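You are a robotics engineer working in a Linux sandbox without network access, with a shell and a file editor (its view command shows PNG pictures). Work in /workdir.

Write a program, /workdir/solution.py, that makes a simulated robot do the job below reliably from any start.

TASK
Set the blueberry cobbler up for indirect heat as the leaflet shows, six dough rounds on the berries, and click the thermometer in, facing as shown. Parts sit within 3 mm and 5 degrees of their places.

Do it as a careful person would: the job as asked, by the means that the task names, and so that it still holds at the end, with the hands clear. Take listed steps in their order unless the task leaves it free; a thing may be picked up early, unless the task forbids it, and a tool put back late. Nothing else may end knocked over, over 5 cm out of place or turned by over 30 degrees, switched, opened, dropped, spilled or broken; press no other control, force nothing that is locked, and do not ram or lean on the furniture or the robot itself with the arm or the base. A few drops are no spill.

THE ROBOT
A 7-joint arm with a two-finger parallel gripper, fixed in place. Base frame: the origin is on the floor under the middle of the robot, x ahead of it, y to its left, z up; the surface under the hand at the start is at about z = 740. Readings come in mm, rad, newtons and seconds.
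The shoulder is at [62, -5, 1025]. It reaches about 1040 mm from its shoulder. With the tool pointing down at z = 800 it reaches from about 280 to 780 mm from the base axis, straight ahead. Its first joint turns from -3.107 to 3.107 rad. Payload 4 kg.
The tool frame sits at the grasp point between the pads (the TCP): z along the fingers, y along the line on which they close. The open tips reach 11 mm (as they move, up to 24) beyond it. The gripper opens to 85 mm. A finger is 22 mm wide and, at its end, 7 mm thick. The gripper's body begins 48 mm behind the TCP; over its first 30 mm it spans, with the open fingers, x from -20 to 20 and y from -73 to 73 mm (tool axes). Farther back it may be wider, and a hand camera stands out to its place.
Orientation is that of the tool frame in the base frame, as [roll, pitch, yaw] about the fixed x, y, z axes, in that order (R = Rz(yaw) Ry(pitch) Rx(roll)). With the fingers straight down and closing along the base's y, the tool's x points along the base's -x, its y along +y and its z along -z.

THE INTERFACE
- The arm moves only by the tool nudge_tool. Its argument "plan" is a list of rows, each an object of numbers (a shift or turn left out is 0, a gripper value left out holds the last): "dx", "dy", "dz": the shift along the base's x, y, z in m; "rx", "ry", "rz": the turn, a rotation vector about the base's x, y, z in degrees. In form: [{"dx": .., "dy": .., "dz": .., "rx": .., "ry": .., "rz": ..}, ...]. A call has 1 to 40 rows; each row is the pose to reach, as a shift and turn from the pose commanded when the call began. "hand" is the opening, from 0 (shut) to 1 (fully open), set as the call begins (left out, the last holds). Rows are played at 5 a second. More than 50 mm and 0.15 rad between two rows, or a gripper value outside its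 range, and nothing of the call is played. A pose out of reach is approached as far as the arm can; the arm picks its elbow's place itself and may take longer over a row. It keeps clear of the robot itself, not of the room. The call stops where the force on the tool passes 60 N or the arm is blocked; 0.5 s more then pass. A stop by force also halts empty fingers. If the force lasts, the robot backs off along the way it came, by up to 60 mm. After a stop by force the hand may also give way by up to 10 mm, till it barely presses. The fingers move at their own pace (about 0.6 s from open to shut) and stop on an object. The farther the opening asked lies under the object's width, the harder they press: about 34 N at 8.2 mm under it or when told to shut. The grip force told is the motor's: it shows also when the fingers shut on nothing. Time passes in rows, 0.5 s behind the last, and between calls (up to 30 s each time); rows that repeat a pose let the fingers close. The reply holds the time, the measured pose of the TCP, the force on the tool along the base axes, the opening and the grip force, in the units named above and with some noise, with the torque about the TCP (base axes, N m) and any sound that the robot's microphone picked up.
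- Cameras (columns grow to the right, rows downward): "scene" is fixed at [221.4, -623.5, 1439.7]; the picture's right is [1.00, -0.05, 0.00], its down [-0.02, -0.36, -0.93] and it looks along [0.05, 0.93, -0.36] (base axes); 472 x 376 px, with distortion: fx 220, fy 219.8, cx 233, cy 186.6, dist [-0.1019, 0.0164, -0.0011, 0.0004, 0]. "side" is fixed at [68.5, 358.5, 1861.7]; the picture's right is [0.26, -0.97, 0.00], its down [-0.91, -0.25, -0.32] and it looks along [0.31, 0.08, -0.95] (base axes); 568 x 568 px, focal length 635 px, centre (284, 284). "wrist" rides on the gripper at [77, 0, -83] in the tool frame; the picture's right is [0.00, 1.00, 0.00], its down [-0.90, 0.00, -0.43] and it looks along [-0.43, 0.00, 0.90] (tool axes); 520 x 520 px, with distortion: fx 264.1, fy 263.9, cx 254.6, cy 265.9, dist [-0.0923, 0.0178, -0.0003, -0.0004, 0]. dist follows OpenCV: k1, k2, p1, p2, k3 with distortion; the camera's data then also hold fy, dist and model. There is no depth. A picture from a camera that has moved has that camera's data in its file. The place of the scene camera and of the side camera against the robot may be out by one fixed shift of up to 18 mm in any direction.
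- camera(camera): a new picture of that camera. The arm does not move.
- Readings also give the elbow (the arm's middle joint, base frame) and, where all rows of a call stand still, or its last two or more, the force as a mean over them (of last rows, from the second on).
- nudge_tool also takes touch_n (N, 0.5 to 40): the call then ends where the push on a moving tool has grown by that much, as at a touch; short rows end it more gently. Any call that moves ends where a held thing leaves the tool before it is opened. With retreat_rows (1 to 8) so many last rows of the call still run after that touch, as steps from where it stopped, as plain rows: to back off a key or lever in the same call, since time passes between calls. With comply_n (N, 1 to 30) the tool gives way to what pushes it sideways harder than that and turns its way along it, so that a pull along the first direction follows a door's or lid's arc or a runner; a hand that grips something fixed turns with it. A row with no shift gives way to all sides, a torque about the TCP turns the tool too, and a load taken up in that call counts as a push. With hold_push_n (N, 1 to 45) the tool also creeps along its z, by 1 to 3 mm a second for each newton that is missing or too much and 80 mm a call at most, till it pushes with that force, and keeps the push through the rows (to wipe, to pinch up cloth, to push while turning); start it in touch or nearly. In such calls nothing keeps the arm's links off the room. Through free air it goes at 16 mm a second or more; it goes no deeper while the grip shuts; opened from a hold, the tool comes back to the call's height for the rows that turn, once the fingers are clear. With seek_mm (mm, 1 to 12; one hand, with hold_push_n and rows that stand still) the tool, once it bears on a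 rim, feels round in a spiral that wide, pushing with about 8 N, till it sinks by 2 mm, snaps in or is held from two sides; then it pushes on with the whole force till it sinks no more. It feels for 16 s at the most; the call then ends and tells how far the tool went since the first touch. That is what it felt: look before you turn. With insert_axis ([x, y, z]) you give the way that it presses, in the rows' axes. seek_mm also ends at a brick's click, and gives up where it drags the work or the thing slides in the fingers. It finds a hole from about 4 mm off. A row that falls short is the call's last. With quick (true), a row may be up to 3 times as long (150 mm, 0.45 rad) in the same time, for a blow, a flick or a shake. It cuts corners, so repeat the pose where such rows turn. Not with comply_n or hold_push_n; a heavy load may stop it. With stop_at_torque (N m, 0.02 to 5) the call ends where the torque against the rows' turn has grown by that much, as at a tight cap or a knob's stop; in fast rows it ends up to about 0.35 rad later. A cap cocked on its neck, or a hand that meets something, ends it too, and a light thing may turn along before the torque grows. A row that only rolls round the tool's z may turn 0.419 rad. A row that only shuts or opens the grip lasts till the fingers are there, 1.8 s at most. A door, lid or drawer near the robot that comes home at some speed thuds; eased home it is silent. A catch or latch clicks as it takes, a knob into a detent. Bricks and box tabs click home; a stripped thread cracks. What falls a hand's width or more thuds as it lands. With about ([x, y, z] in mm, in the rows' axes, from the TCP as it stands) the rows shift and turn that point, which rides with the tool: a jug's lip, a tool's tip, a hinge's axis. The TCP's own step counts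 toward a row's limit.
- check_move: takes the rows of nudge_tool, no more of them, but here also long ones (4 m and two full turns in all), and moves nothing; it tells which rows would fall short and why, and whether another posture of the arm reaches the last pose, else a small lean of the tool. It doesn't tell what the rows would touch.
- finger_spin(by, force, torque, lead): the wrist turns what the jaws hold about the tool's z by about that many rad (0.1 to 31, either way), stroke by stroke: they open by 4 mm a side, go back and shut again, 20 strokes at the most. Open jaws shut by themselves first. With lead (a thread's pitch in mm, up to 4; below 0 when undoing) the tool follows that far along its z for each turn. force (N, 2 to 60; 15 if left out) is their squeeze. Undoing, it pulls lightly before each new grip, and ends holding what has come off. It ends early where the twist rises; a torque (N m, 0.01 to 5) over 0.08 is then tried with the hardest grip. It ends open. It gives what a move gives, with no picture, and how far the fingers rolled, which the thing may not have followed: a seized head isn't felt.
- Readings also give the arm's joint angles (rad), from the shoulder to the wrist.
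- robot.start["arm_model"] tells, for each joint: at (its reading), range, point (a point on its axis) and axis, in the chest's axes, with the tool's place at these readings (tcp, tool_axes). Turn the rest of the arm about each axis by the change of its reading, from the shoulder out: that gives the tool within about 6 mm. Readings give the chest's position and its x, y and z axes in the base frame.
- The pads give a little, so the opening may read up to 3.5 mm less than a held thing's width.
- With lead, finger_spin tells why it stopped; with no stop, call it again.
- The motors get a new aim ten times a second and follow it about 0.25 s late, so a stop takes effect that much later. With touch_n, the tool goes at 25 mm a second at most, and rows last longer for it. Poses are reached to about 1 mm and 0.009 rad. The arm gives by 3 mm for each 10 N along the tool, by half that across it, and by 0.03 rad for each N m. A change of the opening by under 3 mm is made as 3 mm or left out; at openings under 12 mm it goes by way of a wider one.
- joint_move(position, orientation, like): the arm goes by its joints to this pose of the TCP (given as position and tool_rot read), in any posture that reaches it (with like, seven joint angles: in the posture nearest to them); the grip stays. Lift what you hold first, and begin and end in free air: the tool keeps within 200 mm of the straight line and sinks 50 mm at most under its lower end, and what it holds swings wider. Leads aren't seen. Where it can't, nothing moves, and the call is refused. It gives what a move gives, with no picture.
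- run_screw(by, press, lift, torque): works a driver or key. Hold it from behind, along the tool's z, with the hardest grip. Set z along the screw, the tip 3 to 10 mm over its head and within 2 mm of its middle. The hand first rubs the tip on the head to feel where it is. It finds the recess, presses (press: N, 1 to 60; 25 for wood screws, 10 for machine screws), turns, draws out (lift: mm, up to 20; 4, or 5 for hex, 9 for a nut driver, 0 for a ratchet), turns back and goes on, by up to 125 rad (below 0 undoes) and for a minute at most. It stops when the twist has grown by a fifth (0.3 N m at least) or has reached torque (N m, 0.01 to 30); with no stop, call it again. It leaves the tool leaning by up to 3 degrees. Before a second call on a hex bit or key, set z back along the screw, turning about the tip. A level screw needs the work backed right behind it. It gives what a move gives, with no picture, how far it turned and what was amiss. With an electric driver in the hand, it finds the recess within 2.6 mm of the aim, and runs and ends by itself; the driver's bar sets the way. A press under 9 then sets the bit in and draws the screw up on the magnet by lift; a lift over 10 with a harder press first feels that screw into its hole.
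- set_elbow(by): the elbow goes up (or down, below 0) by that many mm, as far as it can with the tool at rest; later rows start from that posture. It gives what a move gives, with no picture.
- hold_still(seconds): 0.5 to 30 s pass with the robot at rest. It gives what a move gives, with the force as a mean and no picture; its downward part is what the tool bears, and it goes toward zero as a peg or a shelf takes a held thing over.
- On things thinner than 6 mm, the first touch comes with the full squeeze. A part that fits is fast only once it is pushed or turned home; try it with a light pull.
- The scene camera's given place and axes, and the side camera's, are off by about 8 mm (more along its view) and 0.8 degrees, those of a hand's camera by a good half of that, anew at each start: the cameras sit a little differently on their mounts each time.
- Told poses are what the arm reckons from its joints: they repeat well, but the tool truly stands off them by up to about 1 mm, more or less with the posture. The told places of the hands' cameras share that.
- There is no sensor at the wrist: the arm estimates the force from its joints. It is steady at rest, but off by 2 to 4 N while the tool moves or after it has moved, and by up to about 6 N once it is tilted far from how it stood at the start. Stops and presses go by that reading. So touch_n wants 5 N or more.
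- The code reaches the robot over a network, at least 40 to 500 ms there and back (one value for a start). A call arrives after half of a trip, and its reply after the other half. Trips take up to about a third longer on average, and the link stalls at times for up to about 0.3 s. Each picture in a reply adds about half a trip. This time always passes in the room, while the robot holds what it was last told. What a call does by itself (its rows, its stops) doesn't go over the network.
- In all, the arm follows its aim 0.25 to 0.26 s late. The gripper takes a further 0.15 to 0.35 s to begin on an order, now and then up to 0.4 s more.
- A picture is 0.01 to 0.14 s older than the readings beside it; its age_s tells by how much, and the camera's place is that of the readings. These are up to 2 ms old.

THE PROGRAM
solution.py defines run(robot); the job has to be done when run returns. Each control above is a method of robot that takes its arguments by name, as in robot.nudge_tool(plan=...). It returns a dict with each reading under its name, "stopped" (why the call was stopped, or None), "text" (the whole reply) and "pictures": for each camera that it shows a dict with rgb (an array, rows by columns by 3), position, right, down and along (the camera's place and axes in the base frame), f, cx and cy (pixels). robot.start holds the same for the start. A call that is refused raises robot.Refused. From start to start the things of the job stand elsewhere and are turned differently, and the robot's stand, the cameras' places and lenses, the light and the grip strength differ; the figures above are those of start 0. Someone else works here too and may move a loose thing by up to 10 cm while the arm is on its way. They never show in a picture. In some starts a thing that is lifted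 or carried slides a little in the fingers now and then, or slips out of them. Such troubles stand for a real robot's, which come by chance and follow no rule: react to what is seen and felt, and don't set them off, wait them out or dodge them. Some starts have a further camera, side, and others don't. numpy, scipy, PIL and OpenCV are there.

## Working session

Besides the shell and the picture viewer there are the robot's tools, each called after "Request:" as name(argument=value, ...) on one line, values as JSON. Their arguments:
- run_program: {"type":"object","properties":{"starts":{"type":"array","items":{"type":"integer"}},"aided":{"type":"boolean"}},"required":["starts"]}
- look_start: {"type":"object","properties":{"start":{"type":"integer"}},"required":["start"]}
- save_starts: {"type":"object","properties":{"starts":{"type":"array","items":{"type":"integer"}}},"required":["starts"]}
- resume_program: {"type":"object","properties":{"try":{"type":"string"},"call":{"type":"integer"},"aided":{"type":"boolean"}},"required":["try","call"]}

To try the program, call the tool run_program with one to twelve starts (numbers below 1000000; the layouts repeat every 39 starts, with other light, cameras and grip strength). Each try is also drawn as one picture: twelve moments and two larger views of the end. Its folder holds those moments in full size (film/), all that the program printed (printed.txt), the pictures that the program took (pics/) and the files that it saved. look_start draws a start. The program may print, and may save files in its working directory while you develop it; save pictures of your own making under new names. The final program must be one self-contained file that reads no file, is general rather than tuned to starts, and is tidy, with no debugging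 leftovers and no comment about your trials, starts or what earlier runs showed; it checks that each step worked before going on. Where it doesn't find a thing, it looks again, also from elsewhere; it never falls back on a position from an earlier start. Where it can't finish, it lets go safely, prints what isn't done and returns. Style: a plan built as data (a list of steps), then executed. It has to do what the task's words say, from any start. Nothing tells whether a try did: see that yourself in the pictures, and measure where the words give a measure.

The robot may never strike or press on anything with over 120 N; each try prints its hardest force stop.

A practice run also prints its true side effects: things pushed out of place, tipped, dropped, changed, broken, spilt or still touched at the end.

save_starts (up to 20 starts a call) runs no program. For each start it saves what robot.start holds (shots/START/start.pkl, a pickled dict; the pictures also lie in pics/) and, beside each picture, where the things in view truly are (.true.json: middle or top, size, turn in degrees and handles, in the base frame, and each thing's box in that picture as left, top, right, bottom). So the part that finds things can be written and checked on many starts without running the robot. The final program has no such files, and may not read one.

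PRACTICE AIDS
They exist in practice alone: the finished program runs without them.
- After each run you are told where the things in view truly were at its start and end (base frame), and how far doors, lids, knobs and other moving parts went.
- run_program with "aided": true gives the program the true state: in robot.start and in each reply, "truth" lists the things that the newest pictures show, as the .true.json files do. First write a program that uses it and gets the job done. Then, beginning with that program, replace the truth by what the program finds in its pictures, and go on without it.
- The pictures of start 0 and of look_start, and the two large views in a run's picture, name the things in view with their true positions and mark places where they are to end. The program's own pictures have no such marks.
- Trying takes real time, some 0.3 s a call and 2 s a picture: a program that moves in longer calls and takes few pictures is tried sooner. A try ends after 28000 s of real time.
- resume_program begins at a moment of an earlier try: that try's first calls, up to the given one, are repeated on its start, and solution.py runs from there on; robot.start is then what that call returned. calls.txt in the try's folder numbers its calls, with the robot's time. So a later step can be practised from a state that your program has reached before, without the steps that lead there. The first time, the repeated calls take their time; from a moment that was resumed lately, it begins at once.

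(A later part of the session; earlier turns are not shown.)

```bash
cd /workdir; cat src/p6_looking.py; cat dev/lib.py; cat dev/t47.py
```

```text
# ---------------------------------------------------------------------------------------------------- looking about

TABLE_HEIGHT = 740.
# What to look for, in this order: how many, the support that counts, and whether the job needs them by then. The dial
# and a round are of one size, so those that show beyond doubt come first.
WANTED = [(LEAFLET_PART, 1, None, False), (SHIELD_PART, 1, None, True), (DISH_PART, 1, None, True),
          (TRIVET_PART, 1, None, True), (THERMOMETER_PART, 1, .87, False), (ROUND_PART, 6, .68, False),
          (THERMOMETER_PART, 1, None, True), (ROUND_PART, 6, None, True), (BLOCK_PART, 1, None, False),
          (BOARD_PART, 1, None, False)]
# Views of the grate, as spin and slant; spots to look at, along the grate and away from the robot.
GRATE_VIEWS = (-100, 0), (-50, 25), (0, 0), (45, -20), (95, 0)
FIRST_SPOTS = (300, -10), (0, -150), (-280, -110)
ALL_SPOTS = (-360, 40), (-330, -200), (0, -220), (330, -200), (360, 110), (0, 0)


class OutOfView(Trouble):
    pass


def raised(tool, lift):
    inward = unit((SHOULDER - place(tool)) * (1, 1, 0))
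    return max((shift(*lift * (UP + k * inward)) @ tool for k in (0, .5, 1)), key=lambda pose: min(ease(pose), 0))


class Bench:
    """What is known of the table, and the moves of the empty hand that find it out."""

    def __init__(self, robot):
        self.arm = Arm(robot)
        self.table = TABLE_HEIGHT
        self.things, self.walls = [], []
        self.grate, self.area = None, np.zeros((0, 2))
        self.askews = cycle((0, 20, -20))

    def all_of(self, part):
        return [thing for thing in self.things if thing.part is part]

    def solids(self, but=None):
        fixed = [slab(2000, 2000, self.table - 50, self.table), slab(60, 60, 0, SHOULDER[2] + 70, 60, at=SHOULDER[:2])]
        return fixed + self.walls + [solid for thing in self.things if thing is not but for solid in thing.solids()]

    def front(self):
        """The grate's pose, turned so that y points away from the robot."""
        away = self.grate.pose[:3, 1] @ (place(self.grate.pose) - SHOULDER) > 0
        return self.grate.pose @ turn("z", 0 if away else 180)

    def room(self, tools):
        return clearances(swept(tools, hand_points(round(self.arm.opening))), self.solids()).min()

    def travel(self, goal):
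        start = self.arm.pose
        needed = min(30, self.room([start]) - 3, self.room([goal]) - 3)
        length, angle = gap(start, goal)
        if length < 130 and angle < 20 and self.room([blend(start, goal, k / 8) for k in range(8)]) > needed:
            return self.arm.go(goal)
        for lift in (0, 60, 130, 200):
            first, last = raised(start, lift), raised(goal, lift)
            joints = joints_for(first) if lift else self.arm.joints
            if self.room([tool_at(q) for q in np.linspace(joints, joints_for(last), 24)]) > needed:
                break
        if lift:
            self.arm.go(first)
        self.arm.swing(last)
        if lift:
            self.arm.go(goal)

    def view(self, target, height, spin=0., slant=0., aside=0.):
        """A shot of the target, from as nearly straight above as the arm and the room allow."""
        azimuth = bearing(target)
        sideways = turn("z", azimuth)[:3, 1]
        outwards = 0, 6, -6, 12, -12, 18, -18, 24, -24, 30, 36, 42
        for higher, outward, more in product((0, 35, 70, 120), outwards, (0, 35, -35)):
            tool = turn(sideways, -outward) @ hand(azimuth + spin + more, 10 + slant)
            sight = (tool @ turn("y", -10))[:3, 2]
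            tool[:3, 3] = target - (height + higher) * sight + aside * sideways - apply(tool, place(CAMERA))
            if ease(tool) > .03 and self.room([tool]) > 25:
                self.travel(tool)
                return self.arm.shoot()
        raise OutOfView("there is no way to look there")

    def views(self, spots, height):
        shots = []
        for target in apply(self.front(), [(*spot, 0) for spot in spots]):
            with suppress(OutOfView):
                shots.append(self.view(target, height))
        return shots

    def sight(self, thing, shots, guess):
        """Fits a thing from a guess; one that seems to lie flat on something is fitted as lying flat."""
        shape = thing.part.shape
        in_shield = shape is TRIVET and guess[2, 3] > self.table + 10
        if in_shield:
            loose = best_fit(shape, shots, [guess @ shift(x, y) for x, y in product((0, -7, 7), repeat=2)], LOOSE)
        elif shape is THERMOMETER:
            loose = fit_thermometer(shots, guess)
        elif shape is LEAFLET:
            return fit(shape, shots, guess, vec(30, 30, 3, 1, 1, 10), 10.)
        elif shape is ROUND:
            loose = fit_round(shots, guess, [AS_IT_IS, UPSIDE_DOWN] if thing.fallen else [AS_IT_IS])
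            unmoved = thing.pose is not None and gap(loose.pose, thing.pose)[0] < 6
            if not (unmoved or any(is_dough(shot, loose.pose) for shot in shots)):
                loose = loose._replace(support=.68 * loose.support)
        else:
            loose = fit(shape, shots, guess, LOOSE)
        drop = min(self.table + vec(*thing.part.levels) - loose.pose[2, 3], key=abs)
        pose, side = loose.pose, UPSIDE_DOWN if tilt(loose.pose) > 90 else AS_IT_IS
        if abs(drop) < 4 and tilt(pose @ side) < (9 if thing.small else 3):
            lying = shift(z=drop) @ level(pose) @ side @ turn("y", -1 if shape is THERMOMETER else 0)
            if in_shield:
                flat = fit(TRIVET_FRAME, shots, lying, FLAT, 4.5)
            else:
                flat = fit(shape, shots, lying, FLAT if shape.symmetry else FLAT * NO_SPIN, 3.)
            if flat.support > loose.support - .1:
                pose = flat.pose
        if shape is ROUND and thing.fallen:
            pose = true_side_up(shots, pose, thing.pose)
        return loose._replace(pose=pose)

    def seek(self, thing, shots, centre, radius, sure=None):
        """The poses within `radius` of `centre` at which the shots seem to show a thing, the likeliest first. A thing
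        that was seen before and now doesn't show well as lying flat may have fallen."""
        part, foot, close = thing.part, vec(*centre[:2], self.table), radius < 200
        apart, most_doubt = (19, 4) if close or thing.pose is None else (30, 10)
        others = [other for other in self.things if other is not thing and other.part is not BOARD_PART
                  and (thing.small or not other.small)]

        def vacant(pose):
            return not any(other.small and gap(other.pose, pose)[0] < apart for other in others)

        def sighted(guesses, least, handicap=0.):
            found = [self.sight(thing, best_pair(shots, part.afar, guess), guess) for guess in filter(vacant, guesses)]
            dev_seek(thing, found)  #dev
            return [(support - handicap, pose) for pose, support, doubt in found
                    if support > least and doubt < most_doubt and vacant(pose)]

        guesses = [] if thing.pose is None else [thing.pose]
        for height in part.levels[:1] if thing.pose is None else part.levels:
            taken = [other.footprint() for other in others if abs(other.pose[2, 3] - self.table - height) < 12]
            guesses += search(part.afar, shots, shift(*foot + height * UP), radius, 7 if thing.fallen else 3, taken)
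        if part is THERMOMETER_PART:
            guesses += [face @ shift(z=-7) for shot in shots for face in plain_discs(shot, 21.3, self.table + 19)
                        if np.linalg.norm((place(face) - centre)[:2]) < radius]
        sightings = sighted(guesses, sure or part.sure)
        if thing.pose is not None and all(thing.fallen and support < .8 for support, _ in sightings):
            if part is ROUND_PART:
                heights = range(22, 123, 10) if close else [22]
                sightings += sighted(tumbled_rounds(shots, foot, radius, heights), .68, .05)
            elif close and not thing.small:
                sightings += sighted(tumbled(part.shape, shots, foot, radius), part.sure + .05, .05)
        poses = []
        for _, pose in sorted(sightings, key=itemgetter(0), reverse=True):
            if all(gap(pose, better)[0] > 60 for better in poses):
                poses.append(pose)
        return poses

    def whereabouts(self, thing):
        """Poses to look for a thing at: where it was, then where it seems to be from higher up and from all over."""
        yield thing.pose
        for spots in [apply(inverse(self.front()), place(thing.pose))[:2]], ALL_SPOTS:
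            yield from self.seek(thing, self.views(spots, 340), place(self.grate.pose), 600)[:4]

    def look_closely(self, thing, guess):
        """Measures a thing from close above a guess, and returns the shots if it is there."""
        for _ in range(3):
            stereo = thing.small or tilt(guess) > 6
            shots = [self.view(Thing(thing.part, guess).top(), 190 if thing.small else 250, aside=aside)
                     for aside in ((-60, 60) if stereo else (0,))]
            poses = self.seek(thing, shots, place(guess), 110)
            if not poses:
                break
            thing.pose = poses[0]
            self.fence_off()
            if gap(thing.pose, guess)[0] < 30 and (stereo or tilt(thing.pose) < 6):
                return shots
            guess = thing.pose
        return None

    def locate(self, thing):
        """Finds a thing, measures it from close above, and returns those shots."""
        for guess in self.whereabouts(thing):
            with suppress(OutOfView):
                shots = self.look_closely(thing, guess)
                if shots:
                    return shots
        raise Trouble(f"the {thing.name} isn't to be found")

    def find_grate(self):
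        """Looks out over the table in one direction after another, and returns the shots."""
        start = bearing(place(self.arm.pose))
        foot = vec(*SHOULDER[:2], self.table)
        shots = []
        for azimuth in sorted(range(-75, 76, 30), key=lambda azimuth: abs(azimuth - .65 * start)):
            ahead, tool = turn("z", azimuth)[:3, 0], hand(azimuth, 25)
            tool[:3, 3] = foot + 480 * ahead + 500 * UP - apply(tool, place(CAMERA))
            self.travel(tool)
            shot = self.arm.shoot()
            shots.append(shot)
            guesses = search(GRATE, [shot], shift(*foot + 620 * ahead), 350, 3)
            best = best_fit(GRATE, [shot], guesses, vec(30, 30, 10, 1, 1, 15))
            log("far view", azimuth, best.support)  #dev
            if best.support > .8 and shot.shows(shot.project(apply(best.pose, GRATE.edges[0].points))).mean() > .8:
                self.grate = Thing(GRATE_PART, level(best.pose))
                self.things = [self.grate]
                return shots
        raise Trouble("the grate isn't to be found")

    def survey(self):
        """Finds the grate, how the camera sits on the hand, and all the other things."""
        self.arm.mount, self.things, self.walls = None, [], []
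        askew = next(self.askews)
        shots = self.find_grate()
        close = [self.view(self.grate.top(), 315, spin + askew, slant) for spin, slant in GRATE_VIEWS]
        shots += close + self.views(FIRST_SPOTS, 420)
        self.arm.mount = find_mount(shots)
        for shot in shots:
            shot.seat(self.arm.mount)
        grate = fit_grate(GRATE, close, vec(*place(self.grate.pose)[:2], TABLE_HEIGHT), 60, LEVEL)
        if grate.support < GRATE_PART.sure + .15:
            raise Trouble("the grate doesn't show clearly")
        ends = [level(grate.pose) @ spin for spin in self.grate.spins()]
        sockets = [fit(SOCKET, close, end @ shift(*SOCKET_PLACE), vec(1, 1, .1, .01, .01, .01), 3.).support
                   for end in ends]
        log("grate", place(grate.pose), yaw(grate.pose), grate.support, sockets, len(shots))  #dev
        if max(sockets) < min(sockets) + .25:
            raise Trouble("the grate's socket doesn't show clearly")
        self.grate.pose = ends[np.argmax(sockets)]
        self.table = self.grate.pose[2, 3]
        self.find_parts(shots)
        self.fence_off()

    def find_parts(self, shots):
        """Finds the things round the grate. Where a needed one doesn't show, it looks from more places."""
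        further = [ALL_SPOTS]
        for part, count, sure, needed in WANTED:
            region = (apply(self.front(), (0, 170, 0)), 200) if part is LEAFLET_PART else (place(self.grate.pose), 600)
            while len(self.all_of(part)) < count:
                thing = Thing(part)
                poses = self.seek(thing, shots, *region, sure)
                if poses:
                    thing.pose = thing.home = poses[0]
                    self.things.append(thing)
                    dev_truth("found", thing)  #dev
                elif not needed:
                    break
                elif further:
                    shots = shots + self.views(further.pop(), 320)
                else:
                    raise Trouble(f"a {thing.name} isn't to be found")

    def fence_off(self):
        """The table is known to reach wherever things have lain; what stands beyond that to the sides isn't known."""
        points = np.vstack([self.area, *[surface(thing.solids(), 30)[:, :2] for thing in self.things]])
        self.area = cv2.convexHull(points.astype(np.float32))[:, 0]
        along = (self.area - place(self.grate.pose)[:2]) @ self.grate.pose[:2, 0]
        ends = along.min() - 270, along.max() + 270
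        self.walls = posed(self.grate.pose, [slab(200, 600, 0, 330, at=(x, 0)) for x in ends])
import pickle,glob,sys,time,os
exec(''.join(open(f).read() for f in sorted(glob.glob('/workdir/src/p[12]*.py'))))
np.set_printoptions(precision=2,suppress=True,linewidth=200)
def oldmount(x): return twist(np.r_[x[:3],np.degrees(x[3:]/100)])
def dataset(f,mount=None):
    d=pickle.load(open(f,'rb')); S={k:Shot(v['pic'],85.2,mount) for k,v in d.items()}; T={}
    for v in d.values():
        for t in v['truth']: T[(t['name'],tuple(t['centre']))]=t
    return S,list(T.values())
FILES=sorted(glob.glob('/workdir/runs/01[45]_*/data.pkl'))
def tr(T,n): return [t for t in T if n in t['name']]
def tpose(t,z=740): return shift(*t['centre'][:2],z)@turn('z',t['yaw'])
def show(shot,items,size=480,S=4,gain=1.,pad=12,matches=True,text=''):
    im=cv2.resize(np.clip(255*(shot.rgb/255)**(1/gain),0,255).astype('u1'),None,fx=S,fy=S,interpolation=cv2.INTER_CUBIC); U=[]
    for shape,pose in items:
        for e in shape.edges: U.append(shot.project(apply(pose,e.points)))
    U=(np.vstack(U)+.5)*S-.5; lo=np.clip(U.min(0)-pad*S,0,500*S).astype(int); hi=np.clip(U.max(0)+pad*S,20*S,520*S).astype(int); hi=np.maximum(hi,lo+20)
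    im=im[lo[1]:hi[1],lo[0]:hi[0]]; k=size/max(im.shape[:2]); im=cv2.resize(im,None,fx=k,fy=k,interpolation=cv2.INTER_AREA)
    for u in (U-lo)*k: cv2.circle(im,tuple(int(c*16) for c in np.clip(u,-9999,9999)),14,(255,0,0),-1,cv2.LINE_AA,4)
    o=np.zeros((size,size,3),'u1'); o[:im.shape[0],:im.shape[1]]=im[:size,:size]; cv2.putText(o,text,(3,14),0,.5,(255,0,255),1); return o
def sheet(ims,n,f='/workdir/dev/v2.png'):
    ims=list(ims)
    while len(ims)%n: ims.append(ims[0]*0)
    cv2.imwrite(f,np.vstack([np.hstack(ims[i:i+n]) for i in range(0,len(ims),n)])[...,::-1])
_M={}
def calibrated(f):
    p='/workdir/dev/mounts.pkl'; M=pickle.load(open(p,'rb')) if os.path.exists(p) else {}
    if f not in M:
        S,T=dataset(f); M[f]=find_mount([s for k,s in S.items() if k[0] in 'gz' or k in ('s0','s1','s2','start')]); pickle.dump(M,open(p,'wb'))
    return dataset(f,M[f])
def stream(f):
    out=[]; f=open(f,'rb')
    while True:
        try: out.append(pickle.load(f))
        except EOFError: return out
def shots_of(run):
    D=stream(f'/workdir/runs/{run}/shots.pkl'); mount=D[-1]['mount']; S={}
    for d in D:
        pic=dict(d['pic']); pic['rgb']=cv2.imdecode(pic['rgb'],1)
        s=Shot(pic,d['opening'],mount); s.truth=d['truth']; s.arm=d['tool']; s.t=d['t']; S[d['n']]=s
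    return S
SHAPES={s.name:s for s in (GRATE,SHIELD,TRIVET,DISH,ROUND,THERMOMETER)}
def terr(shot,name,pose):
    key={'heat shield':'shield','dough round':'round','grate':'baking'}.get(name,name)
    mid=apply(pose,{'thermometer':(15.5,0,0),'grate':(0,0,17),'dough round':(0,0,0)}.get(name,(0,0,SHAPES[name].size[2]/2)))
    L=[t for t in shot.truth if key in t['name']]
    if not L: return None
    t=min(L,key=lambda t:np.linalg.norm(mid-t['centre']))
    return np.r_[mid-t['centre'], 0 if name=='dough round' else wrap(2*(yaw(pose)-t['yaw']))/2, tilt(pose), t['tilt']].round(1)
"""t47 SIZE RUN:N ... -> sheet"""
exec(open('/workdir/dev/lib.py').read())
ims=[]; C={}; z=int(sys.argv[1])
for a in sys.argv[2:]:
    run,n=a.split(':'); n=int(n)
    if run not in C: C[run]=shots_of(run)
    im=cv2.resize(C[run][n].rgb.astype('u1'),(z,z),interpolation=cv2.INTER_AREA); cv2.putText(im,a[4:],(3,14),0,.5,(255,0,255),1); ims.append(im)
sheet(ims,min(len(ims),1300//z))
```

```bash
cd /workdir; grep -h "beneath" runs/04[3-9]_*/log.txt | cut -c1-200 | grep "heat shield" | head -70; grep -n "beneath\|inspect\|Trouble\|grate " runs/049_start100/log.txt | cut -c1-200 | head -70
```

```text
  #20 beneath heat shield 0.82 [-0.  -1.1] miss 0.98 err [-1.4 -0.2  0.7] yaw 0.1 truetilt 0 before err [-0.3 -0.3  0.7] yaw 0.2 truetilt 0
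  #26 beneath heat shield 0.67 [-0.   0.1] miss 0.82 err [-1.4 -0.2  0.7] yaw 0.0 truetilt 0 before err [-1.4 -0.2  0.7] yaw 0.1 truetilt 0
  #25 beneath heat shield 0.83 [-0.2 -1. ] miss 1.73 err [0.6 0.4 0.1] yaw 0.1 truetilt 0 before err [ 0.4 -0.5  0.1] yaw 0.1 truetilt 0
  #31 beneath heat shield 0.84 [ 0.2 -0. ] miss 1.58 err [0.3 0.4 0.1] yaw 0.2 truetilt 0 before err [0.6 0.4 0.1] yaw 0.1 truetilt 0
  #37 beneath heat shield 0.86 [-0.3 -0.2] miss 1.65 err [0.7 0.6 0.1] yaw 0.1 truetilt 0 before err [0.3 0.4 0.1] yaw 0.2 truetilt 0
  #20 beneath heat shield 0.82 [-0.2 -1.7] miss 1.81 err [0.8 1.5 0. ] yaw 0.5 truetilt 0 before err [ 0.4 -0.2  0. ] yaw 0.4 truetilt 0
  #26 beneath heat shield 0.73 [-0.3 -0.7] miss 2.17 err [1.1 2.2 0. ] yaw 0.9 truetilt 0 before err [0.8 1.5 0. ] yaw 0.5 truetilt 0
  #32 beneath heat shield 0.68 [0.1 0.3] miss 2.14 err [1.  1.9 0. ] yaw -0.7 truetilt 0 before err [1.1 2.2 0. ] yaw -0.1 truetilt 0
  #38 beneath heat shield 0.76 [-0.3  7.3] miss 5.23 err [ 0.8 -5.5  0. ] yaw -0.5 truetilt 0 before err [1.  1.9 0. ] yaw -0.7 truetilt 0
  #49 beneath heat shield 0.81 [-0.4 -1.8] miss 2.15 err [1.3 2.1 0. ] yaw -0.1 truetilt 0 before err [0.8 0.2 0. ] yaw -0.5 truetilt 0
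  #55 beneath heat shield 0.80 [-0.1  0.6] miss 1.87 err [1.3 1.5 0. ] yaw -0.3 truetilt 0 before err [1.3 2.1 0. ] yaw -0.1 truetilt 0
  #61 beneath heat shield 0.83 [-0.  -0.4] miss 1.97 err [1.4 1.9 0. ] yaw -0.3 truetilt 0 before err [1.3 1.5 0. ] yaw -0.3 truetilt 0
  #20 beneath heat shield 0.75 [ 0.3 -0.6] miss 0.98 err [-0.2  0.6  0.2] yaw 0.0 truetilt 0 before err [ 0.1 -0.   0.2] yaw 0.0 truetilt 0
  #26 beneath heat shield 0.75 [ 0.  -0.4] miss 1.27 err [-0.3  1.   0.2] yaw 0.1 truetilt 0 before err [-0.2  0.6  0.2] yaw 0.0 truetilt 0
  #20 beneath heat shield 0.53 [-0.7 -0.1] miss 1.24 err [-0.   0.3  1. ] yaw -0.4 truetilt 0 before err [-0.4 -0.3  1. ] yaw -0.4 truetilt 0
  #33 beneath heat shield 0.74 [-0.1 -1.2] miss 1.84 err [-1.4  0.1  1. ] yaw -0.5 truetilt 0 before err [-0.6 -0.8  1. ] yaw -0.4 truetilt 0
  #39 beneath heat shield 0.73 [ 0.3 -0.6] miss 2.14 err [-2.   0.3  1. ] yaw -1.0 truetilt 0 before err [-1.4  0.1  1. ] yaw -0.5 truetilt 0
  #20 beneath heat shield 0.81 [-0.2 -1. ] miss 1.77 err [0.4 2.6 0.8] yaw 0.0 truetilt 0 before err [0.1 1.6 0.8] yaw 0.1 truetilt 0
  #26 beneath heat shield 0.87 [ 0.1 -0.3] miss 2.12 err [0.3 2.8 0.8] yaw -0.2 truetilt 0 before err [0.4 2.6 0.8] yaw 0.0 truetilt 0
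  #32 beneath heat shield 0.66 [0.4 6.9] miss 4.74 err [-1.5 -4.   0.8] yaw -0.3 truetilt 0 before err [-0.7  2.8  0.8] yaw -0.2 truetilt 0
  #43 beneath heat shield 0.73 [ 0.1 -1.3] miss 1.95 err [0.1 2.9 0.8] yaw 0.5 truetilt 0 before err [0.1 1.6 0.8] yaw 0.3 truetilt 0
  #20 beneath heat shield 0.71 [-0.1 -1.6] miss 0.57 err [-2.2 -0.4  0.3] yaw 0.1 truetilt 0 before err [-0.6 -0.5  0.3] yaw -0.1 truetilt 0
  #20 beneath heat shield 0.77 [-0.1 -0.8] miss 0.68 err [-0.5  1.2 -0.8] yaw -0.1 truetilt 0 before err [-0.6  0.4 -0.8] yaw -0.1 truetilt 0
  #26 beneath heat shield 0.78 [ 0.5 -0.1] miss 0.32 err [-1.   1.3 -0.8] yaw -0.2 truetilt 0 before err [-0.5  1.2 -0.8] yaw -0.1 truetilt 0
  #20 beneath heat shield 0.98 [-0.2  0.4] miss 1.06 err [-0.6 -0.6 -0.3] yaw -0.3 truetilt 0 before err [-1.  -0.7 -0.3] yaw -0.2 truetilt 0
  #23 beneath heat shield 1.00 [-0.5 -0. ] miss 1.26 err [ 0.2 -0.1 -0.3] yaw -0.2 truetilt 0 before err [-0.1 -0.5 -0.3] yaw -0.2 truetilt 0
  #20 beneath heat shield 0.80 [-1.   0.1] miss 0.44 err [ 0.1  0.8 -1.1] yaw -0.5 truetilt 0 before err [ 0.1 -0.2 -1.1] yaw -0.4 truetilt 0
  #20 beneath heat shield 0.93 [-0.2  0.1] miss 1.10 err [-0.3  0.4  1. ] yaw -0.3 truetilt 0 before err [-0.5  0.4  1. ] yaw -0.2 truetilt 0
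  #20 beneath heat shield 0.96 [ 0.4 -0.1] miss 0.47 err [-1.   0.2  0.1] yaw -0.2 truetilt 0 before err [-0.6  0.1  0.1] yaw -0.3 truetilt 0
  #23 beneath heat shield 0.83 [0.5 0.3] miss 2.06 err [ 0.1 -0.5 -1.8] yaw -0.1 truetilt 0 before err [-0.2  0.  -1.8] yaw 0.2 truetilt 0
  #20 beneath heat shield 0.99 [-0.2  0.2] miss 0.65 err [ 1.3 -0.4  0.4] yaw 0.4 truetilt 0 before err [ 1.1 -0.2  0.4] yaw 0.4 truetilt 0
  #20 beneath heat shield 0.95 [0.1 0.7] miss 0.53 err [-0.1 -0.1  0. ] yaw 0.5 truetilt 0 before err [-0.8 -0.1  0. ] yaw 0.7 truetilt 0
  #44 beneath heat shield 1.00 [ 0.1 -0. ] miss 0.74 err [ 0.1  0.  -0.1] yaw 0.4 truetilt 0 before err [ 0.2  0.  -0.1] yaw 0.4 truetilt 0
  #28 beneath heat shield 0.49 [ 4.2 -0.8] miss 0.97 err [-4.2 -1.1 -0.1] yaw -0.5 truetilt 0 before err [ 0.  -1.7 -0.1] yaw -0.1 truetilt 0
  #40 beneath heat shield 0.99 [-0.3  0.3] miss 1.14 err [ 0.  -1.3 -0.1] yaw -0.3 truetilt 0 before err [-0.3 -1.  -0.1] yaw -0.4 truetilt 0
  #62 beneath heat shield 0.99 [-0.2  0. ] miss 0.75 err [ 0.2 -0.3 -0.1] yaw -0.4 truetilt 0 before err [ 0.  -0.3 -0.1] yaw -0.3 truetilt 0
  #34 beneath heat shield 1.00 [-0.3  0.1] miss 0.87 err [0.9 0.6 0.2] yaw 0.3 truetilt 0 before err [0.6 0.6 0.2] yaw 0.3 truetilt 0
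  #66 beneath heat shield 0.99 [0.  0.3] miss 0.49 err [0.9 0.2 0.2] yaw 0.3 truetilt 0 before err [0.9 0.6 0.2] yaw 0.3 truetilt 0
  #39 beneath heat shield 0.97 [-0.1 -0.1] miss 0.91 err [-0.   0.2  0.7] yaw 0.1 truetilt 0 before err [0.1 0.1 0.7] yaw 0.1 truetilt 0
  #27 beneath heat shield 0.98 [-0.2  0.2] miss 0.62 err [0.2 0.1 0.1] yaw -0.3 truetilt 0 before err [-0.  -0.1  0.1] yaw -0.3 truetilt 0
  #21 beneath heat shield 0.98 [-0.1  0.2] miss 0.60 err [ 0.2 -0.3  0.4] yaw -0.1 truetilt 0 before err [ 0.1 -0.3  0.4] yaw -0.1 truetilt 0
  #20 beneath heat shield 0.99 [-0.6 -0.1] miss 0.24 err [ 0.6 -0.2  0.2] yaw 0.2 truetilt 0 before err [ 0.7 -0.8  0.2] yaw 0.1 truetilt 0
  #20 beneath heat shield 0.99 [ 0.2 -0.2] miss 0.50 err [ 0.6 -1.1 -0.2] yaw 0.2 truetilt 0 before err [ 0.8 -0.9 -0.2] yaw 0.2 truetilt 0
  #20 beneath heat shield 0.99 [0.1 0.2] miss 0.78 err [ 0.9 -1.4  0.5] yaw -0.5 truetilt 0 before err [ 0.7 -1.3  0.5] yaw -0.5 truetilt 0
  #21 beneath heat shield 0.98 [-0.1  0.1] miss 1.21 err [-0.6  0.5  0.8] yaw 0.0 truetilt 0 before err [-0.7  0.6  0.8] yaw 0.2 truetilt 0
  #20 beneath heat shield 0.99 [ 0.1 -0.1] miss 0.92 err [-0.2 -0.1 -0.2] yaw 0.6 truetilt 0 before err [-0.1  0.  -0.2] yaw 0.5 truetilt 0
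  #20 beneath heat shield 0.99 [-0.1  0.1] miss 1.02 err [-0.4 -0.3  0.4] yaw 0.1 truetilt 0 before err [-0.6 -0.2  0.4] yaw -0.0 truetilt 0
  #20 beneath heat shield 1.00 [-0.2  0.1] miss 0.59 err [-0.7  0.9 -0. ] yaw -0.3 truetilt 0 before err [-0.9  1.  -0. ] yaw -0.4 truetilt 0
  #20 beneath heat shield 0.99 [-0.3  0.2] miss 1.24 err [ 0.9 -0.4 -0.2] yaw 0.1 truetilt 0 before err [ 0.7 -0.3 -0.2] yaw 0.1 truetilt 0
  #20 beneath heat shield 0.99 [-0.2 -0.2] miss 1.51 err [0.2 1.3 0.4] yaw -0.1 truetilt 0 before err [0.2 1.  0.4] yaw -0.2 truetilt 0
  #26 beneath heat shield 0.99 [-0.2  0.7] miss 1.25 err [0.8 1.  0.4] yaw -0.1 truetilt 0 before err [0.2 1.3 0.4] yaw -0.1 truetilt 0
  #28 beneath heat shield 0.96 [6.4 0.1] miss 6.41 err [-0.6 -5.4 -0.3] yaw -0.2 truetilt 0 before err [-0.9  1.  -0.2] yaw -0.1 truetilt 0
  #47 beneath heat shield 0.96 [6.3 0. ] miss 6.00 err [ 0.1 -4.9  0.8] yaw -0.2 truetilt 0 before err [-0.1  1.4  0.8] yaw -0.0 truetilt 0
  #66 beneath heat shield 0.94 [ 6.8 -0. ] miss 6.31 err [ 0.6 -5.4 -1. ] yaw -0.4 truetilt 0 before err [ 0.4  1.4 -1. ] yaw -0.2 truetilt 0
  #85 beneath heat shield 0.93 [6.5 0.5] miss 5.77 err [ 0.5 -4.9  0.8] yaw -0.1 truetilt 0 before err [-0.3  1.6  0.8] yaw -0.1 truetilt 0
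  #104 beneath heat shield 0.90 [ 7.  -0.2] miss 6.64 err [ 0.2 -6.6 -0.5] yaw -0.1 truetilt 0 before err [ 0.2  0.4 -0.4] yaw -0.0 truetilt 0
  #123 beneath heat shield 0.91 [6.8 0. ] miss 6.69 err [ 0.1 -5.9 -0.6] yaw 0.1 truetilt 0 before err [-0.2  0.9 -0.5] yaw 0.5 truetilt 0
  #142 beneath heat shield 0.93 [ 6.8 -0. ] miss 5.77 err [ 0.2 -5.1 -0.8] yaw -0.2 truetilt 0 before err [-0.1  1.7 -0.9] yaw -0.1 truetilt 0
  #161 beneath heat shield 0.91 [7.2 0.1] miss 6.84 err [ 0.3 -5.9 -0.7] yaw 0.1 truetilt 0 before err [-0.1  1.3 -0.7] yaw 0.2 truetilt 0
  #180 beneath heat shield 0.94 [ 6.6 -0.1] miss 6.62 err [ 0.  -5.8 -1.2] yaw 0.0 truetilt 0 before err [-0.1  0.9 -1.2] yaw -0.0 truetilt 0
  #199 beneath heat shield 0.84 [ 7.4 -0.1] miss 6.45 err [ 0.7 -6.4 -0.7] yaw -0.2 truetilt 0 before err [ 0.5  0.9 -0.6] yaw -0.2 truetilt 0
  #218 beneath heat shield 0.93 [6.9 0.6] miss 6.46 err [ 0.5 -5.8 -0.2] yaw 0.1 truetilt 0 before err [-0.3  1.1 -0.1] yaw 0.0 truetilt 0
  #237 beneath heat shield 0.87 [ 6.9 -0.1] miss 6.50 err [ 0.1 -5.6 -0.6] yaw -0.1 truetilt 0 before err [-0.1  1.3 -0.6] yaw 0.1 truetilt 0
  #256 beneath heat shield 0.92 [ 6.7 -0.5] miss 6.68 err [-0.3 -5.3 -0.9] yaw 0.2 truetilt 0 before err [-0.   1.4 -0.8] yaw 0.2 truetilt 0
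  #275 beneath heat shield 0.94 [6.9 0.5] miss 6.47 err [ 0.5 -5.4 -0.3] yaw 0.0 truetilt 0 before err [-0.3  1.5 -0.3] yaw 0.2 truetilt 0
  #294 beneath heat shield 0.92 [6.5 0.5] miss 5.96 err [ 0.6 -5.1 -0.3] yaw 0.1 truetilt 0 before err [-0.1  1.3 -0.3] yaw 0.2 truetilt 0
  #313 beneath heat shield 0.91 [ 7.3 -0.2] miss 6.68 err [ 0.  -5.6 -0.9] yaw 0.2 truetilt 0 before err [-0.1  1.7 -0.9] yaw 0.2 truetilt 0
  #332 beneath heat shield 0.91 [6.7 0.4] miss 6.26 err [ 0.4 -5.3 -0.7] yaw 0.1 truetilt 0 before err [-0.2  1.3 -0.7] yaw -0.0 truetilt 0
  #351 beneath heat shield 0.92 [ 7.  -0.3] miss 6.12 err [-0.2 -5.6 -0.7] yaw 0.2 truetilt 0 before err [-0.2  1.4 -0.6] yaw 0.2 truetilt 0
  #370 beneath heat shield 0.83 [-8.7  0.4] miss 9.63 err [ 0.2 10.3 -1. ] yaw -0.2 truetilt 0 before err [ 0.   1.6 -1. ] yaw -0.0 truetilt 0
1:== finding the grate and the parts t 0.00
3:grate [486.4 444.6 740.4] 91.69 0.79 (0.30 0.73) 9
33:== the heat shield on the grate t 71.60
47:  grate 0.98 (0.68 0.09)
62:  grate 0.99 (0.19 0.09)
64:  #28 beneath heat shield 0.96 [6.4 0.1] miss 6.41 err [-0.6 -5.4 -0.3] yaw -0.2 truetilt 0 before err [-0.9  1.  -0.2] yaw -0.1 truetilt 0
77:  grate 0.99 (0.15 0.03)
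91:  grate 0.99 (0.03 0.01)
105:  grate 0.98 (0.12 0.09)
107:  #47 beneath heat shield 0.96 [6.3 0. ] miss 6.00 err [ 0.1 -4.9  0.8] yaw -0.2 truetilt 0 before err [-0.1  1.4  0.8] yaw -0.0 truetilt 0
120:  grate 0.98 (0.10 0.04)
134:  grate 0.96 (0.28 0.09)
148:  grate 0.97 (0.16 0.04)
150:  #66 beneath heat shield 0.94 [ 6.8 -0. ] miss 6.31 err [ 0.6 -5.4 -1. ] yaw -0.4 truetilt 0 before err [ 0.4  1.4 -1. ] yaw -0.2 truetilt 0
163:  grate 0.99 (0.12 0.04)
177:  grate 0.98 (0.83 0.09)
191:  grate 0.96 (0.19 0.07)
193:  #85 beneath heat shield 0.93 [6.5 0.5] miss 5.77 err [ 0.5 -4.9  0.8] yaw -0.1 truetilt 0 before err [-0.3  1.6  0.8] yaw -0.1 truetilt 0
206:  grate 0.98 (0.26 0.06)
220:  grate 0.96 (0.22 0.06)
222:!! Trouble with the trivet in the shield: the trivet doesn't come to sit in its place.
235:  grate 0.98 (0.24 0.09)
236:  #104 beneath heat shield 0.90 [ 7.  -0.2] miss 6.64 err [ 0.2 -6.6 -0.5] yaw -0.1 truetilt 0 before err [ 0.2  0.4 -0.4] yaw -0.0 truetilt 0
249:  grate 0.98 (0.28 0.07)
263:  grate 0.98 (0.21 0.01)
277:  grate 0.98 (0.17 0.02)
279:  #123 beneath heat shield 0.91 [6.8 0. ] miss 6.69 err [ 0.1 -5.9 -0.6] yaw 0.1 truetilt 0 before err [-0.2  0.9 -0.5] yaw 0.5 truetilt 0
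292:  grate 0.97 (0.08 0.05)
306:  grate 0.98 (0.32 0.03)
320:  grate 0.90 (0.63 0.04)
322:  #142 beneath heat shield 0.93 [ 6.8 -0. ] miss 5.77 err [ 0.2 -5.1 -0.8] yaw -0.2 truetilt 0 before err [-0.1  1.7 -0.9] yaw -0.1 truetilt 0
335:  grate 0.98 (0.55 0.04)
349:  grate 0.94 (0.38 0.05)
363:  grate 0.97 (0.30 0.15)
364:  #161 beneath heat shield 0.91 [7.2 0.1] miss 6.84 err [ 0.3 -5.9 -0.7] yaw 0.1 truetilt 0 before err [-0.1  1.3 -0.7] yaw 0.2 truetilt 0
377:  grate 0.93 (0.16 0.15)
391:  grate 0.98 (0.13 0.07)
393:!! Trouble with the trivet in the shield: the trivet doesn't come to sit in its place.
406:  grate 0.98 (0.07 0.02)
408:  #180 beneath heat shield 0.94 [ 6.6 -0.1] miss 6.62 err [ 0.  -5.8 -1.2] yaw 0.0 truetilt 0 before err [-0.1  0.9 -1.2] yaw -0.0 truetilt 0
421:  grate 0.98 (0.76 0.05)
435:  grate 0.98 (0.72 0.03)
449:  grate 0.97 (0.14 0.03)
451:  #199 beneath heat shield 0.84 [ 7.4 -0.1] miss 6.45 err [ 0.7 -6.4 -0.7] yaw -0.2 truetilt 0 before err [ 0.5  0.9 -0.6] yaw -0.2 truetilt 0
464:  grate 0.94 (0.58 0.03)
478:  grate 0.98 (0.46 0.09)
492:  grate 0.99 (0.47 0.01)
494:  #218 beneath heat shield 0.93 [6.9 0.6] miss 6.46 err [ 0.5 -5.8 -0.2] yaw 0.1 truetilt 0 before err [-0.3  1.1 -0.1] yaw 0.0 truetilt 0
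507:  grate 0.98 (0.24 0.06)
521:  grate 0.98 (0.27 0.03)
535:  grate 0.98 (0.22 0.02)
537:  #237 beneath heat shield 0.87 [ 6.9 -0.1] miss 6.50 err [ 0.1 -5.6 -0.6] yaw -0.1 truetilt 0 before err [-0.1  1.3 -0.6] yaw 0.1 truetilt 0
550:  grate 0.97 (0.19 0.07)
564:  grate 0.95 (0.50 0.07)
566:!! Trouble with the trivet in the shield: the trivet doesn't come to sit in its place.
579:  grate 0.98 (0.75 0.09)
581:  #256 beneath heat shield 0.92 [ 6.7 -0.5] miss 6.68 err [-0.3 -5.3 -0.9] yaw 0.2 truetilt 0 before err [-0.   1.4 -0.8] yaw 0.2 truetilt 0
594:  grate 0.96 (0.58 0.02)
608:  grate 0.98 (0.06 0.08)
622:  grate 0.98 (0.27 0.10)
624:  #275 beneath heat shield 0.94 [6.9 0.5] miss 6.47 err [ 0.5 -5.4 -0.3] yaw 0.0 truetilt 0 before err [-0.3  1.5 -0.3] yaw 0.2 truetilt 0
637:  grate 0.98 (0.32 0.01)
651:  grate 0.99 (0.09 0.04)
665:  grate 0.95 (0.19 0.02)
666:  #294 beneath heat shield 0.92 [6.5 0.5] miss 5.96 err [ 0.6 -5.1 -0.3] yaw 0.1 truetilt 0 before err [-0.1  1.3 -0.3] yaw 0.2 truetilt 0
679:  grate 0.95 (0.30 0.02)
693:  grate 0.98 (0.42 0.07)
707:  grate 0.98 (0.23 0.06)
709:  #313 beneath heat shield 0.91 [ 7.3 -0.2] miss 6.68 err [ 0.  -5.6 -0.9] yaw 0.2 truetilt 0 before err [-0.1  1.7 -0.9] yaw 0.2 truetilt 0
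723:  grate 0.98 (0.15 0.07)
```

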